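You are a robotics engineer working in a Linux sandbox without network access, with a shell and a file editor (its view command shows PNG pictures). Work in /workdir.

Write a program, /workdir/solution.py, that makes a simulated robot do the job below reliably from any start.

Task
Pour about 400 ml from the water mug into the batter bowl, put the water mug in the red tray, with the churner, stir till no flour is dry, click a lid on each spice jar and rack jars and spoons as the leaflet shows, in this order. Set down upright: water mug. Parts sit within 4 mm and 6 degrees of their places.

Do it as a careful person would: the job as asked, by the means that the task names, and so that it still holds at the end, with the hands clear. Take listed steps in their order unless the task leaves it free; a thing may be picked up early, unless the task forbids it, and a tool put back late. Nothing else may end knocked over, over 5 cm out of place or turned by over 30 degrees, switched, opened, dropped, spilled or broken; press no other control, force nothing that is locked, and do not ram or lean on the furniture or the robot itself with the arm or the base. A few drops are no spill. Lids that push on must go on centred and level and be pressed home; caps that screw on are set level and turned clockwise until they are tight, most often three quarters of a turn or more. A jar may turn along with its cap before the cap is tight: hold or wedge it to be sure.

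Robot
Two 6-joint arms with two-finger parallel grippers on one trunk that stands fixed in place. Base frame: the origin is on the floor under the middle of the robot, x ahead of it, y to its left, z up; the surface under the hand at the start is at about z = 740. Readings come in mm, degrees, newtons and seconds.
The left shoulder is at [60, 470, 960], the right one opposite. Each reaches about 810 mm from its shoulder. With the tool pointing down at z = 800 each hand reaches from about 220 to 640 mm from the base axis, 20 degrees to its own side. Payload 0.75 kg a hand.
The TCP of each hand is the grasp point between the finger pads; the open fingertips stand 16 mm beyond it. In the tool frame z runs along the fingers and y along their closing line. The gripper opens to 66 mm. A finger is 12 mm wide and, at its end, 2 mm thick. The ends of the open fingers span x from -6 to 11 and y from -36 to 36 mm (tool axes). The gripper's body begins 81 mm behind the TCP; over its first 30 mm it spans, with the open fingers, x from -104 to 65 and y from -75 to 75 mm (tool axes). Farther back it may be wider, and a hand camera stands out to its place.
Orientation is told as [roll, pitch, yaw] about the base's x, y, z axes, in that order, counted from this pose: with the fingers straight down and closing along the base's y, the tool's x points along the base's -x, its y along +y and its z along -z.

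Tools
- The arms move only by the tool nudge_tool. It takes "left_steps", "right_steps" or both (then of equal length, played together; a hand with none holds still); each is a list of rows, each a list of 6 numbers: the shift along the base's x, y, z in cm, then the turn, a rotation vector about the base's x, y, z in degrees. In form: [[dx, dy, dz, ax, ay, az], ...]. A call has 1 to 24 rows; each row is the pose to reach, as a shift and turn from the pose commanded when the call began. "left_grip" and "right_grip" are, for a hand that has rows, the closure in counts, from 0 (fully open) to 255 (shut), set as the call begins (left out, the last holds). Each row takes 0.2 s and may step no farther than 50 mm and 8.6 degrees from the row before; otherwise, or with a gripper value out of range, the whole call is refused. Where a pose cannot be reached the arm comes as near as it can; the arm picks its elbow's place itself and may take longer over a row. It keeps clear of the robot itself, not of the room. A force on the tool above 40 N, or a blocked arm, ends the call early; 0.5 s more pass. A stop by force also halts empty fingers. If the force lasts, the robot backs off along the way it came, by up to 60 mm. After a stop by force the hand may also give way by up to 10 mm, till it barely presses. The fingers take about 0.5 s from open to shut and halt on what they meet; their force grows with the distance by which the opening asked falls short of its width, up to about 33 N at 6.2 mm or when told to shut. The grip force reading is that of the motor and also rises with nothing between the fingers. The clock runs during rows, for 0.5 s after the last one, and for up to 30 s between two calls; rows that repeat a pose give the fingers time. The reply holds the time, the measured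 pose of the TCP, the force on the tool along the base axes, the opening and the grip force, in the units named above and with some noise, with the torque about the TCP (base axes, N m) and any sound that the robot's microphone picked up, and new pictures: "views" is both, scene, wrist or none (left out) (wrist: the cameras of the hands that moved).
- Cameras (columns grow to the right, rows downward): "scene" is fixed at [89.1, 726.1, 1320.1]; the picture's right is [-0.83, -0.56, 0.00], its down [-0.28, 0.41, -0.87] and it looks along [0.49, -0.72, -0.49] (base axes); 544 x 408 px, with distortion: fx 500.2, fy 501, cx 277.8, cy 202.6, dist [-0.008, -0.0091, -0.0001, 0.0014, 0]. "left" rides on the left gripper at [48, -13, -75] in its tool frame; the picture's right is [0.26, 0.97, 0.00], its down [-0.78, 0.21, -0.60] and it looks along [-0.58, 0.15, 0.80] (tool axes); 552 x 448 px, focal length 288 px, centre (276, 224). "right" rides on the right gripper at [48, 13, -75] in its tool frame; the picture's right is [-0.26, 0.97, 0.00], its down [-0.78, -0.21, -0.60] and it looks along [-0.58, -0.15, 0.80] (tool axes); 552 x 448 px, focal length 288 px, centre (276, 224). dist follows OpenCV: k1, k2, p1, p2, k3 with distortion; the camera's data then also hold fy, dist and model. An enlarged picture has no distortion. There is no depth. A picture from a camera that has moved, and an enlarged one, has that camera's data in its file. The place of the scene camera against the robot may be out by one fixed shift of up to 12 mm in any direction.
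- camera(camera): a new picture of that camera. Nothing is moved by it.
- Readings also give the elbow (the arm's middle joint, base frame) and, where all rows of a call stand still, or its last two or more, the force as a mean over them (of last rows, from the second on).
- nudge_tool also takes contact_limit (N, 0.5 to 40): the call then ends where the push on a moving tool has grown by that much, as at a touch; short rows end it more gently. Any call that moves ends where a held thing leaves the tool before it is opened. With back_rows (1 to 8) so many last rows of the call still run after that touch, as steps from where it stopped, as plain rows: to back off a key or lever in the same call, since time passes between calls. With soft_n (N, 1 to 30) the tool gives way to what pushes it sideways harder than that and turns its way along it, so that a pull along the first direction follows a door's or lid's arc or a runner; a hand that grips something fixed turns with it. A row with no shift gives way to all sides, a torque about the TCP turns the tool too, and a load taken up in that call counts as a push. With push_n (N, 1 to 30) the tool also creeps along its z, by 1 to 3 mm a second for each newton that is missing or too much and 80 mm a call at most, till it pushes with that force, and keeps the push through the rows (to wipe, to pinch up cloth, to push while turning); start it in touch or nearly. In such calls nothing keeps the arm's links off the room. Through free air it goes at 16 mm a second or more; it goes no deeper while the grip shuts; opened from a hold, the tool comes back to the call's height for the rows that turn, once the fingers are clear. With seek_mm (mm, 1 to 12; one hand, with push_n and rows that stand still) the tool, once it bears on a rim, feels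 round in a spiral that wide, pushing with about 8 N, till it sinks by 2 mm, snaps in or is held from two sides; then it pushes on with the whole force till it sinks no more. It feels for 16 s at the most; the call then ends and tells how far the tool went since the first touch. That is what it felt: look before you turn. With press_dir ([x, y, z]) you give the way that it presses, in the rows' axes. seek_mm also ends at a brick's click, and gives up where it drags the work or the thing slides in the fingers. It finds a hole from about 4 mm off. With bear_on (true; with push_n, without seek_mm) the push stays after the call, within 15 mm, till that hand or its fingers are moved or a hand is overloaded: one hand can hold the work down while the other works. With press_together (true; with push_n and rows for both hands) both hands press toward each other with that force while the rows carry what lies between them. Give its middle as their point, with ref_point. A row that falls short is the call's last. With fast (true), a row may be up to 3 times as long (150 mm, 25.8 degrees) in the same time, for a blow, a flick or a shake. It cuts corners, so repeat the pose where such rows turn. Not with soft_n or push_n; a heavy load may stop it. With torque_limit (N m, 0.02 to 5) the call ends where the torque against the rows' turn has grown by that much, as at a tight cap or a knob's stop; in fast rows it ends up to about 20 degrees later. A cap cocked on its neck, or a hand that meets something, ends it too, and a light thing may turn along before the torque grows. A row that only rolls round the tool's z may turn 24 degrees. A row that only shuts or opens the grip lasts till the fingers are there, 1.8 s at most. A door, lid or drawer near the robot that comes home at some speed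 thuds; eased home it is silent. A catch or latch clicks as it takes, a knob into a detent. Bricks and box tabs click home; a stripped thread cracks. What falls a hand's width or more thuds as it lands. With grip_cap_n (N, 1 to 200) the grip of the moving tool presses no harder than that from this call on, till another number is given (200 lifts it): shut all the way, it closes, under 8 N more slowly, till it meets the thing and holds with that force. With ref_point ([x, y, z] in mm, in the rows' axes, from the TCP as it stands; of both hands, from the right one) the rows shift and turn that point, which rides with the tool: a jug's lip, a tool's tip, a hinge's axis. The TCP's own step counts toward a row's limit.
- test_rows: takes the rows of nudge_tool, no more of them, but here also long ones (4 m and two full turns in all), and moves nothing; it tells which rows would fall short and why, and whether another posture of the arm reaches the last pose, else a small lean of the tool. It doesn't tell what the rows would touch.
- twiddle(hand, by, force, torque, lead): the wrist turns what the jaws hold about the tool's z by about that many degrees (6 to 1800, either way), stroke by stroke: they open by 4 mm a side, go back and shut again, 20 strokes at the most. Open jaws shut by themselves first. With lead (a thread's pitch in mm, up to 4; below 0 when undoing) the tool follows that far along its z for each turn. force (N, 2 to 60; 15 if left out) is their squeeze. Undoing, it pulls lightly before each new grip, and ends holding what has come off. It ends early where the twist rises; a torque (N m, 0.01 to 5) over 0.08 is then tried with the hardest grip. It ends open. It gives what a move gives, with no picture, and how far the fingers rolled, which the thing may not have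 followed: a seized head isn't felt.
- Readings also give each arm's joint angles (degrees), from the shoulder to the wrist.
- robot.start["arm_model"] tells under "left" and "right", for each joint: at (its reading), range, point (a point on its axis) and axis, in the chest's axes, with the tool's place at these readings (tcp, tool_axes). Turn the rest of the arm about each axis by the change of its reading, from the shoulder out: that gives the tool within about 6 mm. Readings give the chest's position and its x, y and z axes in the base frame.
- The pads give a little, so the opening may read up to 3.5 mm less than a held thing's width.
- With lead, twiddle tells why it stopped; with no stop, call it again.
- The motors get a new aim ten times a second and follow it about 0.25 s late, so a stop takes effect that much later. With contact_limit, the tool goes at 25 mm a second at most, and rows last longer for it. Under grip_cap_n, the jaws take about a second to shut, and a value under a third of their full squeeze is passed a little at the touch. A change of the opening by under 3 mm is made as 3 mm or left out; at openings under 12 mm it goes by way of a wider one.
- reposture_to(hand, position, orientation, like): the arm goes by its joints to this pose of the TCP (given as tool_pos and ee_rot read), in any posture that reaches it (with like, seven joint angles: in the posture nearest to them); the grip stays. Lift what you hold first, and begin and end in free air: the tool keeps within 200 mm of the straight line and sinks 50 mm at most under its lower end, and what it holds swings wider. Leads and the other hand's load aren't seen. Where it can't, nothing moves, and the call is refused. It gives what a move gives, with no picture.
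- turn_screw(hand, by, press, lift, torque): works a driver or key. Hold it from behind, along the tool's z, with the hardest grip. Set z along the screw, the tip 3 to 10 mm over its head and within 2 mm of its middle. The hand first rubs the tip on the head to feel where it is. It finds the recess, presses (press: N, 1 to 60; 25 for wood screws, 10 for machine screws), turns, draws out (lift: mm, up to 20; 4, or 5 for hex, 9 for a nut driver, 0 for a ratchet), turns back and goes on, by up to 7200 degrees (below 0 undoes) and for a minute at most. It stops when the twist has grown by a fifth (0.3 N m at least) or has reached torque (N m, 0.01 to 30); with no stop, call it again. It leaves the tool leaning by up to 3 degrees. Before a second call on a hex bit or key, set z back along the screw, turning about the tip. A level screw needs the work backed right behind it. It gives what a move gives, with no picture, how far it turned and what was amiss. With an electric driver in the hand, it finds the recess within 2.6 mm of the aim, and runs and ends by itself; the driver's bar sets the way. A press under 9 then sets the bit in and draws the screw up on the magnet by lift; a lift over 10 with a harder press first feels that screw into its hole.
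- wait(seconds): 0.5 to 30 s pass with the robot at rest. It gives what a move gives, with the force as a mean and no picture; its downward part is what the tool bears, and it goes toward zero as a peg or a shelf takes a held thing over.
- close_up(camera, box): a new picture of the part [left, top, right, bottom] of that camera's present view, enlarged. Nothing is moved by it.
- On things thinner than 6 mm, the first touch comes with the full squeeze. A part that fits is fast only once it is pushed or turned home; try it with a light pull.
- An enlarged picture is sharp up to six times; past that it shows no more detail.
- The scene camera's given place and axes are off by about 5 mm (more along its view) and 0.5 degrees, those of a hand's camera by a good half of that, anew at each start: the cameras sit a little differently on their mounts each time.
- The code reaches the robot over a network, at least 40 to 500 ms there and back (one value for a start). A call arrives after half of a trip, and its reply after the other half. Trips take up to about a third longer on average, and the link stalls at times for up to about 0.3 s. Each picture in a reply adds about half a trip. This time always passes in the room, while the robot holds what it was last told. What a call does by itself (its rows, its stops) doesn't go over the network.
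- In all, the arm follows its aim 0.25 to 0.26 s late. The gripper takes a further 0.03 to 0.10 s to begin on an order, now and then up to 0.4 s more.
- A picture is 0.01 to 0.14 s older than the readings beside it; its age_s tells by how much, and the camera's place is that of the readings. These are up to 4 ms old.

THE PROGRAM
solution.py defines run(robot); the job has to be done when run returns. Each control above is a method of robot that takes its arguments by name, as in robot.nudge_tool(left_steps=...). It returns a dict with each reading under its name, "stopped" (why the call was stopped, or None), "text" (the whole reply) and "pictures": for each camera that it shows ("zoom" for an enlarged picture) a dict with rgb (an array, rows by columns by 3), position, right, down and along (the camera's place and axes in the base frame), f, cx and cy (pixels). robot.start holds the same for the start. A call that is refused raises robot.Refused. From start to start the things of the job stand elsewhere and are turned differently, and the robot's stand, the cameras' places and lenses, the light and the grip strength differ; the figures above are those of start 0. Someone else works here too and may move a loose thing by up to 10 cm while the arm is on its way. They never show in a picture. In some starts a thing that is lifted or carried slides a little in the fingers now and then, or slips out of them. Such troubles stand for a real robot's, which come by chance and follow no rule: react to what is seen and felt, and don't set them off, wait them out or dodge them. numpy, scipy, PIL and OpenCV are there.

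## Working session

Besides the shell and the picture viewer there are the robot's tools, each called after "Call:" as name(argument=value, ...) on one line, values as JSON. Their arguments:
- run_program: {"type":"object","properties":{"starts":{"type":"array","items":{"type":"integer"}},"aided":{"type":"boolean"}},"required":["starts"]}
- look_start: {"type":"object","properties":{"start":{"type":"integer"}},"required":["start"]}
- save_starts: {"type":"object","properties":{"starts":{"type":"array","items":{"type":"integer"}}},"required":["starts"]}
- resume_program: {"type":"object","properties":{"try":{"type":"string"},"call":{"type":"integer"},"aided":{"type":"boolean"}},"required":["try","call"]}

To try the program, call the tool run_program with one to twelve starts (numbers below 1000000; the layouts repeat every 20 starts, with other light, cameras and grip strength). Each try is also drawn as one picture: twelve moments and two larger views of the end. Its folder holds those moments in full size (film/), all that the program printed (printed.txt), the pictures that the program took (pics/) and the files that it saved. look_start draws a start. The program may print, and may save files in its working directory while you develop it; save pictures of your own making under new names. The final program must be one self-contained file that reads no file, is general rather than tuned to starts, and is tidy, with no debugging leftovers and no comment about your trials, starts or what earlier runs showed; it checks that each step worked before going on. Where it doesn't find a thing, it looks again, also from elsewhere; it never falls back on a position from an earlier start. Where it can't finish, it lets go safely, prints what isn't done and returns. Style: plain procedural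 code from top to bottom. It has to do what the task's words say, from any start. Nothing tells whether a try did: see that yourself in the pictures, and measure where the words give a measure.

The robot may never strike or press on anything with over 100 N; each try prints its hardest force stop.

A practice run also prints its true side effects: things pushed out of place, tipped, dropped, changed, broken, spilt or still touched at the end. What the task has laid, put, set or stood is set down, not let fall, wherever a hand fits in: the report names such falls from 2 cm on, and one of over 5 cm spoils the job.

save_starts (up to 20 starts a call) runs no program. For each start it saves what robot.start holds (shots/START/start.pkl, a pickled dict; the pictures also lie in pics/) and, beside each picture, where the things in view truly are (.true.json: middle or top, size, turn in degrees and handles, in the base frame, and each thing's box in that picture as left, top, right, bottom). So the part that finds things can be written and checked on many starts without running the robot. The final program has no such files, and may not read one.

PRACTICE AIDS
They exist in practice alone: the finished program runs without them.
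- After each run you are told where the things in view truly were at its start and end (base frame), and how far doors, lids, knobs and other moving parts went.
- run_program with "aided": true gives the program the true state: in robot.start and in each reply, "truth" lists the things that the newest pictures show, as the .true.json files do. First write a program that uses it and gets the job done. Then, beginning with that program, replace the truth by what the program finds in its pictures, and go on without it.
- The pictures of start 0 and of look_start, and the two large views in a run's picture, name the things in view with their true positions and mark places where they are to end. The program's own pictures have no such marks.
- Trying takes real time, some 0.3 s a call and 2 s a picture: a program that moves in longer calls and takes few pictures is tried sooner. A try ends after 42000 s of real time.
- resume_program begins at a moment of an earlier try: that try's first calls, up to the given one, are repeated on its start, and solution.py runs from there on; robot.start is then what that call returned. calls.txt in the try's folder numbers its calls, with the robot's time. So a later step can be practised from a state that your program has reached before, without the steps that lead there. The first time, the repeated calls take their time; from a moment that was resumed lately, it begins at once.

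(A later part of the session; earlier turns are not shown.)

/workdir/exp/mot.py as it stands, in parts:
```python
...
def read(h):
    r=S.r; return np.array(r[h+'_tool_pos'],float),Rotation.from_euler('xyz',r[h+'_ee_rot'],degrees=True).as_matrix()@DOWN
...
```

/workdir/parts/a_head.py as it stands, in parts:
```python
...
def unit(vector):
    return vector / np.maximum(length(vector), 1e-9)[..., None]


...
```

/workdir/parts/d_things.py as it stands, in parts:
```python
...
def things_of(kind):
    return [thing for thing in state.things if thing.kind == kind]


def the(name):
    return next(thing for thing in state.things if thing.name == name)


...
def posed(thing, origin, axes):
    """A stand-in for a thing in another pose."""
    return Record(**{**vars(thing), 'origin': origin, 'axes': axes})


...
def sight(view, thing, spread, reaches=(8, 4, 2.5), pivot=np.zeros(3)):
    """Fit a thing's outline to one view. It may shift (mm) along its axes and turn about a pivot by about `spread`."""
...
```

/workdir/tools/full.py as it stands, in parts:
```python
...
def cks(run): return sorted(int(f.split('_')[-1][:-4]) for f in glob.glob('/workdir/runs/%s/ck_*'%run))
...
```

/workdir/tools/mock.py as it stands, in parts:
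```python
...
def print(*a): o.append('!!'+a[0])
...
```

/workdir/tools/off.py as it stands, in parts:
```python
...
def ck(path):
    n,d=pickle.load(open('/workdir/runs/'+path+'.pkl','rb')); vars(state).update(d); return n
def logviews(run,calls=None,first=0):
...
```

View /workdir/view/a.png

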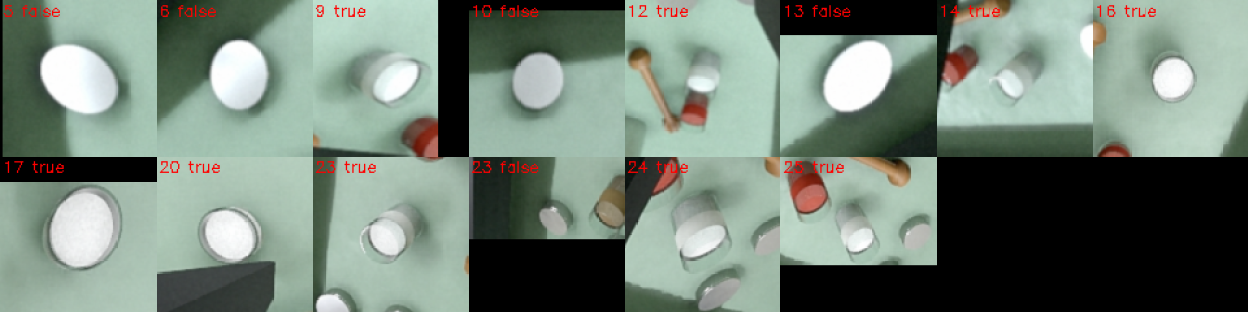

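```bash
cd /workdir; cat > /tmp/ev.py <<'E'
exec(open('/workdir/tools/full.py').read())
def ev(thing,views):
    fits=[sight(v,thing,(8,8,4,0,0,4)) for v in views if unit(v.place-thing.origin)[2]>0.5]
    fits=[f for f in fits if f and f.shown>0.5]
    return np.mean([f.match for f in fits] or [0]),len(fits), max([f.match for f in fits] or [0])
for run in sys.argv[1:]:
    run=run.split('/')[-1]; n=ck(run+'/ck_%d'%cks(run)[1]); V=list(logviews(run,range(1,n+1)).values()); o=[]
    T=[the('salt')]+things_of('lid'); J=Record(**vars(T[0])); L=Record(**vars(T[1]))
    for t in T:
        if t.status!='known': continue
        t.status='lost'; r=[]
        for M in (J,L):
            sc,pl,_=None,t.origin,None
            M.number=t.number; r.append(ev(posed(M,pl,np.eye(3)),V))
        t.status='known'; o.append('%.2f/%.2f(%d)'%(r[0][0],r[1][0],r[0][1]))
    print(run,' '.join(o),flush=True)
E
(python /tmp/ev.py runs/029_* > /tmp/ev1.txt 2>&1 & python /tmp/ev.py runs/026_* > /tmp/ev2.txt 2>&1; wait); cat /tmp/ev1.txt /tmp/ev2.txt; sed -n 176,224p parts/d_things.py
```

```text
029_start102 0.83/0.47(7) 0.06/0.97(6) 0.18/0.97(6) 0.14/0.95(7) 0.00/0.97(3) 0.25/0.96(4) 0.86/0.99(4)
029_start103 0.82/0.40(9) 0.04/0.95(4) 0.23/0.99(5) 0.18/0.95(7) 0.12/0.95(9) 0.45/0.99(7) 0.45/1.00(7)
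029_start105 0.83/0.41(5) 0.00/1.00(5) 0.00/0.93(5) 0.06/0.94(7) 0.17/0.98(6) 0.40/0.98(9) 0.47/0.99(7)
029_start112 0.85/0.43(8) 0.00/0.96(7) 0.42/0.99(7) 0.17/0.97(6) 0.18/0.99(7) 0.35/0.99(7) 0.96/1.00(3)
029_start115 0.90/0.34(4) 0.28/0.96(6) 0.00/0.96(6) 0.00/0.96(4) 0.17/0.95(7) 0.23/0.97(9) 0.57/0.99(6)
029_start117 0.76/0.38(7) 0.18/0.99(5) 0.12/0.97(5) 0.00/0.98(7) 0.16/0.97(7) 0.48/0.99(4) 0.26/0.97(4)
029_start119 0.88/0.40(5) 0.03/0.97(6) 0.00/0.96(6) 0.02/0.97(8) 0.17/0.98(7) 0.17/0.95(9) 0.00/0.91(5)
029_start120 0.81/0.36(4) 0.09/0.95(4) 0.18/0.93(5) 0.00/0.97(7) 0.21/0.94(6) 0.21/0.97(7) 0.22/0.96(9)
029_start124 0.82/0.38(6) 0.00/0.93(7) 0.12/0.97(9) 0.39/0.99(5) 0.35/0.96(9) 0.32/0.97(6) 0.21/0.98(4)
029_start127 0.84/0.22(6) 0.11/0.99(4) 0.00/0.97(6) 0.03/0.93(6) 0.42/0.99(7) 0.43/0.97(6) 0.56/0.98(4)
029_start128 0.84/1.00(4) 0.21/0.99(5) 0.00/0.91(4) 0.41/0.97(9) 0.38/0.93(5) 0.41/0.99(5) 0.85/0.47(9)
029_start133 0.81/0.46(6) 0.52/0.98(6) 0.06/0.96(5) 0.12/0.96(5) 0.06/0.97(7) 0.00/0.95(6) 0.44/0.95(9)
026_start60 0.81/0.37(4) 0.00/0.96(7) 0.12/0.97(7) 0.12/0.94(4) 0.13/0.92(9) 0.13/0.97(10) 0.24/0.95(6)
026_start61 0.82/0.62(5) 0.00/0.96(6) 0.16/0.96(7) 0.00/0.98(5) 0.10/0.95(7) 0.12/0.95(6) 0.25/0.97(10)
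026_start62 0.83/0.37(6) 0.00/0.96(6) 0.21/0.97(7) 0.00/0.95(5) 0.18/0.98(6) 0.29/0.97(4) 0.84/1.00(4)
026_start63 0.82/0.38(9) 0.21/0.97(5) 0.17/0.95(7) 0.00/0.96(3) 0.37/0.99(6) 0.12/0.97(9) 0.61/0.99(7)
026_start66 0.83/0.39(5) 0.09/0.94(5) 0.01/0.95(4) 0.00/0.93(7) 0.06/0.94(6) 0.14/0.98(5) 0.15/0.96(9)
026_start69 0.84/0.44(6) 0.04/0.97(5) 0.02/0.99(7) 0.38/0.96(5) 0.16/0.98(8) 0.29/0.96(7) 0.24/0.98(6)
026_start71 0.77/0.44(8) 0.19/0.97(5) 0.12/0.93(6) 0.06/0.98(7) 0.46/0.95(7) 0.26/0.99(7) 0.16/0.95(7)
026_start72 0.84/0.59(6) 0.00/0.95(7) 0.18/0.96(6) 0.33/0.98(7) 0.17/0.96(7) 0.41/0.97(7) 0.64/0.99(5)
026_start75 0.91/0.35(4) 0.17/0.95(6) 0.00/0.94(6) 0.00/0.94(4) 0.17/0.94(7) 0.27/0.96(9) 0.50/0.96(5)
026_start77 0.74/0.38(6) 0.30/0.97(5) 0.37/0.99(7) 0.21/0.99(5) 0.08/0.98(7) 0.57/1.00(4) 0.30/0.97(4)
026_start78 0.83/0.44(6) 0.10/0.98(7) 0.14/0.95(8) 0.00/0.96(5) 0.33/1.00(5) 0.33/0.98(4) 0.41/0.99(6)
026_start79 0.82/0.35(5) 0.00/0.96(5) 0.00/0.90(6) 0.05/0.95(8) 0.14/0.96(7) 0.24/0.94(9) 0.00/0.88(5)


def round_end(colour, rings, end, eye):
    """The tip of a turned shaft that lies along x, as seen from the eye."""
    points = np.array([(x, radius * np.cos(a), SHAFT_HEIGHT + radius * np.sin(a))
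                       for x, radius in rings for a in np.radians(np.arange(0, 360, 5))])
    ray = unit(points.mean(0) - eye)
    aside = unit(np.cross(ray, (end, 0, 0)))
    outs = np.array([np.cos(a) * np.cross(aside, ray) + np.sin(a) * aside for a in np.radians(np.linspace(-45, 45, 7))])
    return colour, points[(points @ outs.T).argmax(0)], np.cross(ray, outs), outs


def outline(thing, eye):
    """The edges of a thing that show from the eye, all in the thing's frame."""
    around = np.arange(0, 360, 12)
    if thing.kind == 'lid':
        return [arc('steel', LID_RADIUS, LID_HEIGHT, around)]
    if thing.kind == 'bowl':
        return [arc(None, BOWL_RIM, BOWL_HEIGHT, around)]
    if thing.kind == 'capped':
        return [arc('steel', LID_RADIUS, CAPPED_HEIGHT, around)]
    if thing.kind == 'jar':
        if np.hypot(eye[0], eye[1]) < 0.3 * (eye[2] - SPICE_HEIGHT):
            return [arc(thing.name, SPICE_RADIUS, SPICE_HEIGHT, around)]
        return [arc(thing.name, SPICE_RADIUS, SPICE_HEIGHT, heading(eye) + np.linspace(105, 255, 16))] \
            + rod(thing.name, (0, 0, 24), (0, 0, 38), JAR_RADIUS, eye, 4)
    if thing.kind == 'mug':
        return [arc('rim', MUG_RIM, MUG_HEIGHT, np.arange(20, 341, 8))] + rod(None, (48, 0, 113), (68, 0, 112), 5.5, eye, 4)
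    if thing.kind == 'tray':
        return [line('red', rot_z(a) @ (58, -40, 9), rot_z(a) @ (58, 40, 9), direction(a), 7) for a in range(0, 360, 90)]
    if thing.kind == 'churner':
        return rod('wood', (-84, 0, SHAFT_HEIGHT), (76, 0, SHAFT_HEIGHT), 7.5, eye, 12) \
            + [round_end('wood', rings, end, eye) for end, rings in CHURNER_ENDS.items()]
    if thing.kind == 'spoon':
        corners = np.r_[SPOON_RIM, SPOON_RIM[-2::-1] * [1, -1, 1]]
        return [line('china', a, b, unit(np.cross(UP, b - a)), 2) for a, b in zip(corners, corners[1:])]
    pieces = [line('teak', (-159, 72, RACK_TOP), (47, 72, RACK_TOP), (0, 1, 0), 14)]
    if eye[0] > -159:
        pieces.append(line('teak', (-158.5, -72, RACK_TOP), (-158.5, 72, RACK_TOP), (-1, 0, 0), 10))
    for x, y in HOLES.values():
        a, b, c, d = np.array([x, y - 33, RACK_TOP]) + np.array([[-1, -1, 0], [1, -1, 0], [1, 1, 0], [-1, 1, 0]]) * LABEL
        pieces += [line('pale', a, b, (0, -1, 0), 5), line('pale', b, c, (1, 0, 0), 3),
                   line('pale', c, d, (0, 1, 0), 5), line('pale', d, a, (-1, 0, 0), 3)]
    return pieces


def trace(view, colour, points, tangents, outs, reach):
    """Look for an edge across each point of an outline: its pixel, the normal, and whether it was found."""
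    pixels = project(view, points)
```

```bash
cd /workdir; ls; wc -l parts/*.py
```

```text
dev_switch
exp
old3
old4
old5
old6
old7
old8
old9
parts
pics
runs
shots
solution.py
start0
tools
view
    75 parts/a_head.py
   348 parts/b_arm.py
   179 parts/c_view.py
   466 parts/d_things.py
    81 parts/dbg.py
   326 parts/e_plan.py
   391 parts/f_hands.py
   266 parts/g_batter.py
   298 parts/h_spices.py
    90 parts/i_run.py
  2520 total
```

```bash
cd /workdir; cat parts/a_head.py parts/b_arm.py
```

```text
"""Pour, stir, close the spice jars and fill the rack.

Lengths are in mm and angles in degrees, in the robot's base frame.
"""
from itertools import islice, product
from types import SimpleNamespace as Record

import cv2
import numpy as np
from scipy.spatial.transform import Rotation

TABLE = 740.0
UP = np.array([0.0, 0.0, 1.0])

state = Record()


class Trouble(Exception):
    """A step did not work out."""


# ---------------------------------------------------------------- geometry

def rot_z(angle):
    c, s = np.cos(np.radians(angle)), np.sin(np.radians(angle))
    return np.array([[c, -s, 0], [s, c, 0], [0, 0, 1]])


def rot_y(angle):
    c, s = np.cos(np.radians(angle)), np.sin(np.radians(angle))
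    return np.array([[c, 0, s], [0, 1, 0], [-s, 0, c]])


def turn(vector):
    return Rotation.from_rotvec(vector, degrees=True).as_matrix()


def turn_vector(matrix):
    return Rotation.from_matrix(matrix).as_rotvec(degrees=True)


def heading(vector):
    return np.degrees(np.arctan2(vector[1], vector[0]))


def direction(angle):
    return rot_z(angle)[:, 0]


def wrap(angle, period=360):
    return (angle + period / 2) % period - period / 2


def length(vector):
    return np.linalg.norm(vector, axis=-1)


def unit(vector):
    return vector / np.maximum(length(vector), 1e-9)[..., None]


def at(place, height):
    """The point this high above the table over a place."""
    return np.array([place[0], place[1], TABLE + height])


def apart(a, b):
    return float(np.hypot(a[0] - b[0], a[1] - b[1]))


def slopes(function, x, step):
    """A function's value and its Jacobian by finite differences."""
    value = function(x)
    return value, np.array([(function(x + d) - value) / step for d in np.eye(len(x)) * step]).T


# -------------------------------------------------------------- kinematics

SHOULDER = {'left': np.array([60.0, 470, 960]), 'right': np.array([60.0, -470, 960])}
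SIDE = {'left': -1, 'right': 1}
OTHER = {'left': 'right', 'right': 'left'}
UPPER_ARM, ELBOW_BEND, FOREARM, HAND = 305.85, 11.227, 300.0, 199.8
JOINT_MIN = np.array([-170, -100, 19, -170, -100, -170])
JOINT_MAX = np.array([170, 68, 172, 170, 122, 170])
POINTING_DOWN = np.diag([-1.0, 1, -1])
FULL_GAP, FULL_SQUEEZE = 66.0, 200


def tool_axes(azimuth, tilt=0, roll=0):
    """Tool axes: tilted from straight down toward the azimuth, then rolled about the fingers."""
    return rot_z(azimuth) @ rot_y(-tilt) @ POINTING_DOWN @ rot_z(roll)


def links(hand, q):
    """Elbow, wrist and tool axes of the nominal arm."""
    waist = rot_z(SIDE[hand] * q[0])
    elbow = SHOULDER[hand] + waist @ rot_y(q[1] + ELBOW_BEND)[:, 2] * UPPER_ARM
    forearm = waist @ rot_y(q[1] + q[2])
    axes = forearm @ rot_z(SIDE[hand] * q[3]) @ rot_y(q[4]) @ rot_z(SIDE[hand] * q[5])
    return elbow, elbow + forearm[:, 2] * FOREARM, axes


def nominal_pose(hand, q):
    _, wrist, axes = links(hand, q)
    return wrist + axes[:, 2] * HAND, axes


def nominal_joints(hand, point, axes, near):
    """Elbow-up joint angles for a pose, with the wrist nearest to `near`."""
    side = SIDE[hand]
    wrist = point - axes[:, 2] * HAND - SHOULDER[hand]
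    bend = np.arccos(np.clip((wrist @ wrist - UPPER_ARM ** 2 - FOREARM ** 2) / (2 * UPPER_ARM * FOREARM), -1, 1))
    lift = np.degrees(np.arctan2(np.hypot(wrist[0], wrist[1]), wrist[2])
                      - np.arctan2(FOREARM * np.sin(bend), UPPER_ARM + FOREARM * np.cos(bend)))
    bend = np.degrees(bend)
    m = (rot_z(heading(wrist)) @ rot_y(lift + bend)).T @ axes
    choices = [np.array([side * heading(wrist), lift - ELBOW_BEND, bend + ELBOW_BEND,
                         side * heading(s * m[:, 2]), s * np.degrees(np.arccos(np.clip(m[2, 2], -1, 1))),
                         side * heading([-s * m[2, 0], s * m[2, 1]])]) for s in (1, -1)]
    return min(choices, key=lambda q: abs(q[3] - near[3]))


def tool_pose(hand, q=None, errors=None):
    """Where the tool truly is. The errors: joint offsets, shift and tilt of the arm's base."""
    arm = state.arms[hand]
    errors = arm.errors if errors is None else errors
    point, axes = nominal_pose(hand, (arm.q if q is None else q) + errors[:6])
    tilt = turn([errors[9], errors[10], 0])
    return SHOULDER[hand] + errors[6:9] + tilt @ (point - SHOULDER[hand]), tilt @ axes


def joints_for(hand, point, axes, near=np.zeros(6)):
    """The joint readings at which the tool truly has this pose."""
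    errors = state.arms[hand].errors
    back = turn([errors[9], errors[10], 0]).T
    point = SHOULDER[hand] + back @ (point - SHOULDER[hand] - errors[6:9])
    return nominal_joints(hand, point, back @ axes, near) - errors[:6]


def within_limits(q):
    return bool(np.all(q > JOINT_MIN) and np.all(q < JOINT_MAX))


def azimuth_to(hand, place):
    return heading(np.asarray(place)[:2] - SHOULDER[hand][:2])


def nearer_hand(place):
    return min(SIDE, key=lambda hand: apart(SHOULDER[hand], place))


# ------------------------------------------------------------------ motion

JOINT_PLAY = np.array([0.15, 0.8, 0.35, 0.17, 0.3, 0.17])
JOINT_STIFFNESS = np.array([2.0, 5.5, 5.5, 1.5, 1.9, 1.0])  # N m per degree
JOINT_STILL = np.array([0.03, 0.08, 0.05, 0.07, 0.07, 0.2])
BORNE = 12.0  # N: an upward force beyond this is more than friction
ROW_SHIFT, ROW_TURN = 47.0, 8.2  # the length of a plain row
MUG_SPEED, GENTLE, STEADY, BRISK = 0.3, 0.45, 0.8, 1.35
STRAIGHT_WRIST = 11.0  # rows cannot be trusted where the wrist is bent by less than this


def sag(hand, q):
    """How far the shoulder and elbow give under the arm's own weight."""
    elbow, wrist, axes = links(hand, q)
    e, w, t = [(p - SHOULDER[hand]) @ direction(SIDE[hand] * q[0]) / 1000
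               for p in (elbow, wrist, wrist + 90 * axes[:, 2])]
    beyond_elbow = 7.8 * 0.55 * (w - e) + 7.4 * (t - e)
    return np.array([0, 0.15 * (beyond_elbow + (7.8 * 1.7 + 7.4) * e), 0.06 * beyond_elbow, 0, 0, 0])


def read_pose(reply, hand):
    axes = Rotation.from_euler('xyz', reply[hand + '_ee_rot'], degrees=True).as_matrix() @ POINTING_DOWN
    return np.array(reply[hand + '_tool_pos'], float), axes


def take_readings(reply):
    state.snaps += 'snap' in reply['text'].partition('heard')[2]
    for hand, arm in state.arms.items():
        arm.q = np.array(reply[hand + '_joint angles'], float)[[0, 1, 3, 4, 5, 6]]
        finer = nominal_joints(hand, *read_pose(reply, hand), arm.q)
        arm.q = np.where(abs(finer - arm.q) < 0.12, (finer + arm.q) / 2, arm.q)
        arm.gap = float(reply[hand + '_finger_gap'])
        arm.borne = reply[hand + '_wrist_force'][2] > BORNE
        if reply.get('stopped'):
            arm.aim, arm.aim_q, arm.asked, arm.adrift = read_pose(reply, hand), arm.q, None, True
    return reply


def rows_between(pose, other):
    """How many plain rows it takes at least from one tool pose to another."""
    angle = np.degrees(np.arccos(np.clip((np.sum(pose[1] * other[1]) - 1) / 2, -1, 1)))
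    return max(length(other[0] - pose[0]) / ROW_SHIFT, angle / ROW_TURN)


def in_steps(poses, longest):
    """The poses after the first, with more put in wherever a step is longer than so many plain rows."""
    steps = []
    for pose, (point, axes) in zip(poses, poses[1:]):
        count = int(rows_between(pose, (point, axes)) / longest) + 1
        steps += [(pose[0] + t * (point - pose[0]), turn(t * turn_vector(axes @ pose[1].T)) @ pose[1])
                  for t in np.arange(1, count) / count] + [(point, axes)]
    return steps


def command(hand, aims, fast=False, picture=False):
    """Send joint aims as rows, along with any order for the fingers."""
    arm = state.arms[hand]
    finish(OTHER[hand])
    poses = in_steps([arm.aim] + [nominal_pose(hand, q) for q in aims], 2.8 if fast else 1)
    for first in range(0, len(poses), 24):
        (point, axes), part, options, arm.order = arm.aim, poses[first:first + 24], arm.order, {}
        options[hand + '_steps'] = [np.r_[(p - point) / 10, turn_vector(r @ axes.T)].tolist() for p, r in part]
        if fast:
            options['fast'] = True
        if picture and part[-1] is poses[-1]:
            options['views'] = 'wrist'
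        try:
            reply = take_readings(state.robot.nudge_tool(**options))
        except state.robot.Refused as refusal:
            arm.asked = None
            raise Trouble('a move of the %s arm was refused: %s' % (hand, refusal))
        if reply['stopped']:
            break
        arm.aim, arm.aim_q = part[-1], nominal_joints(hand, *part[-1], arm.q)
        arm.adrift = arm.adrift or 'out of reach' in reply['text']
    return reply


def go_by_joints(hand, q):
    """Command joint readings outright, if the robot agrees. Rows count from the last commanded pose, which is then known."""
    arm = state.arms[hand]
    for either in SIDE:
        finish(either)
    point, axes = nominal_pose(hand, q - sag(hand, q))
    angles = Rotation.from_matrix(axes @ POINTING_DOWN).as_euler('xyz', degrees=True)
    try:
        reply = take_readings(state.robot.reposture_to(hand=hand, position=point.tolist(), orientation=angles.tolist(),
                                                       like=np.insert(q, 2, 0).tolist()))
    except state.robot.Refused:
        return
    if reply['stopped']:
        raise Trouble('the %s arm was stopped: %s' % (hand, reply['stopped']))
    if arm.adrift:
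        arm.lag = np.array([-JOINT_PLAY, JOINT_PLAY])
    arm.aim, arm.aim_q, arm.adrift = (point, axes), nominal_joints(hand, point, axes, arm.q), False


def follow(hand, path, in_touch=False, since=None, fast=False, picture=False):
    """Run through joint readings, one a row, leading each joint by the lag it shows in its direction of travel.

    That direction is judged from the present readings, or from `since` where a move is made in steps.
    """
    arm = state.arms[hand]
    finish(hand)
    for first in range(0, len(path), 23):
        start = anchor = arm.q if since is None else since
        aim, sense, aims = arm.aim_q, np.zeros(6), []
        for q in path[first:first + 23]:
            moves = abs(q - anchor) > JOINT_STILL
            sense = np.where(moves, np.sign(q - anchor), sense)
            anchor = np.where(moves, q, anchor)
            lead = np.where(sense > 0, arm.lag[1], arm.lag[0]) - sag(hand, q)
            aim = np.where(sense != 0, q + lead, aim)
            aims.append(aim)
        reply = command(hand, aims + [aim], fast, picture and first + 23 >= len(path))
        if reply['stopped']:
            raise Trouble('the %s arm was stopped: %s' % (hand, reply['stopped']))
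        if not in_touch and not arm.borne:
            miss = np.clip(q - arm.q, -0.8, 0.8) * (sense != 0)
            weight = np.where(abs(q - start) > 1, 0.5, 0.7)
            arm.lag += weight * miss * np.array([np.where(sense < 0, 1, 0.4), np.where(sense > 0, 1, 0.4)])
            play = np.clip((arm.lag[1] - arm.lag[0]) / 2, 0.6 * JOINT_PLAY, 1.6 * JOINT_PLAY)
            arm.lag = arm.lag.mean(0) + [-play, play]
    return reply


def carries(hand, kind):
    load = state.arms[hand].load
    return bool(load) and load.kind == kind


def pause(hand, rows):
    """Let the queued way stand still for so many rows."""
    arm = state.arms[hand]
    finish(OTHER[hand])
    arm.way = arm.way or [(0, arm.q, 0)]
    arm.way.append((arm.way[-1][0] + rows, arm.q, 0))


def queue(hand, path, speed):
    """Add joint readings to the way that an arm goes with its next call. Till then it counts as being at their end.

    The speed is in plain rows' lengths a row. The mug goes slowly and comes to rest after each piece.
    """
    arm = state.arms[hand]
    speed = min(speed, MUG_SPEED) if carries(hand, 'mug') else speed
    pause(hand, 0)
    for q in path:
        arm.way.append((arm.way[-1][0] + rows_between(nominal_pose(hand, arm.q), nominal_pose(hand, q)) / speed, q, speed))
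        arm.q = q
    if carries(hand, 'mug'):
        finish(hand)


def finish(hand, picture=False):
    """Go the queued way in one go, easing in and out. Gives the reply, with a picture if asked."""
    arm = state.arms[hand]
    if not arm.way:
        return command(hand, [arm.aim_q], picture=picture) if picture else None
    (times, corners, speeds), arm.way = map(np.array, zip(*arm.way)), []
    ramp = [0.2] * 5 if carries(hand, 'mug') else [0.7, 0.3]
    marks = np.r_[np.linspace(0, times[-1], 2 + int(times[-1] - 0.2))[1:], [times[-1]] * (len(ramp) - 1)]
    marks = np.convolve(marks, ramp)[:len(marks)]
    arm.q = corners[0]
    return follow(hand, np.array([np.interp(marks, times, column) for column in corners.T]).T, fast=speeds.max() > 1, picture=picture)


def swing(hand, goal, speed=STEADY):
    """Queue a move that is even in joint space. Through the straight wrist the arm has to go by its joints."""
    arm = state.arms[hand]
    if arm.q[4] * goal[4] < 0 and not carries(hand, 'mug'):
        shares = np.clip((abs(arm.q[4]) + np.array([-1, 1]) * STRAIGHT_WRIST) / abs(goal[4] - arm.q[4]), 0, 1)
        before, after = arm.q + shares[:, None] * (goal - arm.q)
        if shares[0]:
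            queue(hand, np.linspace(arm.q, before, 7)[1:], speed)
        go_by_joints(hand, after)
    queue(hand, np.linspace(arm.q, goal, 7)[1:], speed)


def joint_path(hand, poses, near):
    """Joint readings for a run of tool poses, each next to the one before."""
    path = [near]
    for point, axes in poses:
        path.append(joints_for(hand, point, axes, path[-1]))
    return path[1:]


def slide(hand, point, axes, speed=STEADY):
    """Queue a move of the tool along a straight line, unless that would flip the wrist."""
    start, start_axes = tool_pose(hand)
    spin = turn_vector(axes @ start_axes.T)
    path = joint_path(hand, [(start + t * (point - start), turn(t * spin) @ start_axes) for t in (0.25, 0.5, 0.75, 1)],
                      state.arms[hand].q)
    if abs(path[-1][3]) > 100 or path[-1][4] * state.arms[hand].q[4] < 0:
        swing(hand, joints_for(hand, point, axes), speed)
    else:
        queue(hand, path, speed)


def step_to(hand, point, axes, in_touch=False, since=None):
    follow(hand, [joints_for(hand, point, axes, state.arms[hand].q)], in_touch, since)


def settle(hand, point, axes, across, height, offset=np.zeros(3), way=UP):
    """Correct until a point of the tool, given by its offset, is where this pose puts it.

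    The miss is judged in height and across a line that rises along `way`. Sticky joints get more leeway.
    A tool that touches something just short of the pose stays a little higher.
    """
    arm = state.arms[hand]
    finish(hand)
    for leeway in (1, 1.15, 1.4, 1.7, 2, 2.3, 2.6):
        now, now_axes = tool_pose(hand)
        miss = now + now_axes @ offset - point - axes @ offset
        if arm.borne and miss[2] > 7:
            arm.adrift = True
            raise Trouble('something is under the %s hand' % hand)
        if arm.borne and miss[2] > -2:
            point = point + (max(miss[2], 0) + 1.2) * way
        elif length(miss - miss[2] * way) < leeway * across and abs(miss[2]) < leeway * height:
            break
        step_to(hand, point, axes)
    if length(miss) > 12:
        arm.adrift = True
        raise Trouble('the %s hand does not get to its place' % hand)
    return point


def set_gap(hand, gap, squeeze=FULL_SQUEEZE):
    """Order an opening of the fingers. They move as the next call begins."""
    arm = state.arms[hand]
    if arm.asked != (gap, squeeze):
        finish(OTHER[hand])
        finish(hand)
        arm.asked, arm.gap = (gap, squeeze), gap
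        arm.order = {hand + '_grip': int(round(255 * (1 - np.clip(gap / FULL_GAP, 0, 1)))), 'grip_cap_n': squeeze}


def stand_still(hand, rows=1):
    """Give the fingers and the joints time to come to rest."""
    finish(hand)
    command(hand, [state.arms[hand].aim_q] * rows)


def bear_down(hand, point, axes, force):
    """Push straight down with the tool in touch at this pose, by aiming each joint beyond it, and ease off again."""
    arm = state.arms[hand]
    finish(hand)
    q = joints_for(hand, point, axes, arm.q)
    levers = slopes(lambda q: nominal_pose(hand, q)[0], q, 0.01)[1]
    give = np.degrees(levers.T @ (-force * UP)) / 1000 / JOINT_STIFFNESS
    rest, play = q - sag(hand, q) + arm.lag.mean(0), (arm.lag[1] - arm.lag[0]) / 2
    command(hand, [rest + t * give + np.clip(3 * t * give, -play, play) for t in (0.2, 0.6, 1, 1, 1, 0.1)])


def start_arms(robot):
    state.robot, state.snaps = robot, 0
    state.arms = {hand: Record(errors=np.zeros(17), lag=np.array([-JOINT_PLAY, JOINT_PLAY]), load=None, adrift=True,
                               way=[], order={}, asked=None, table_colour=np.array([-0.19, -0.13, 5.0])) for hand in SIDE}
    take_readings(robot.start)
    for hand, arm in state.arms.items():
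        point, axes = read_pose(robot.start, hand)
        arm.lens = robot.start['pictures'][hand]
        arm.mount = (axes.T @ (arm.lens['position'] - point), axes.T @ camera_axes(arm.lens))
        arm.aim, arm.aim_q = (point, axes), arm.q
        go_by_joints(hand, arm.q)


def camera_axes(picture):
    u, _, v = np.linalg.svd(np.c_[picture['right'], picture['down'], picture['along']])
    return u @ v
```

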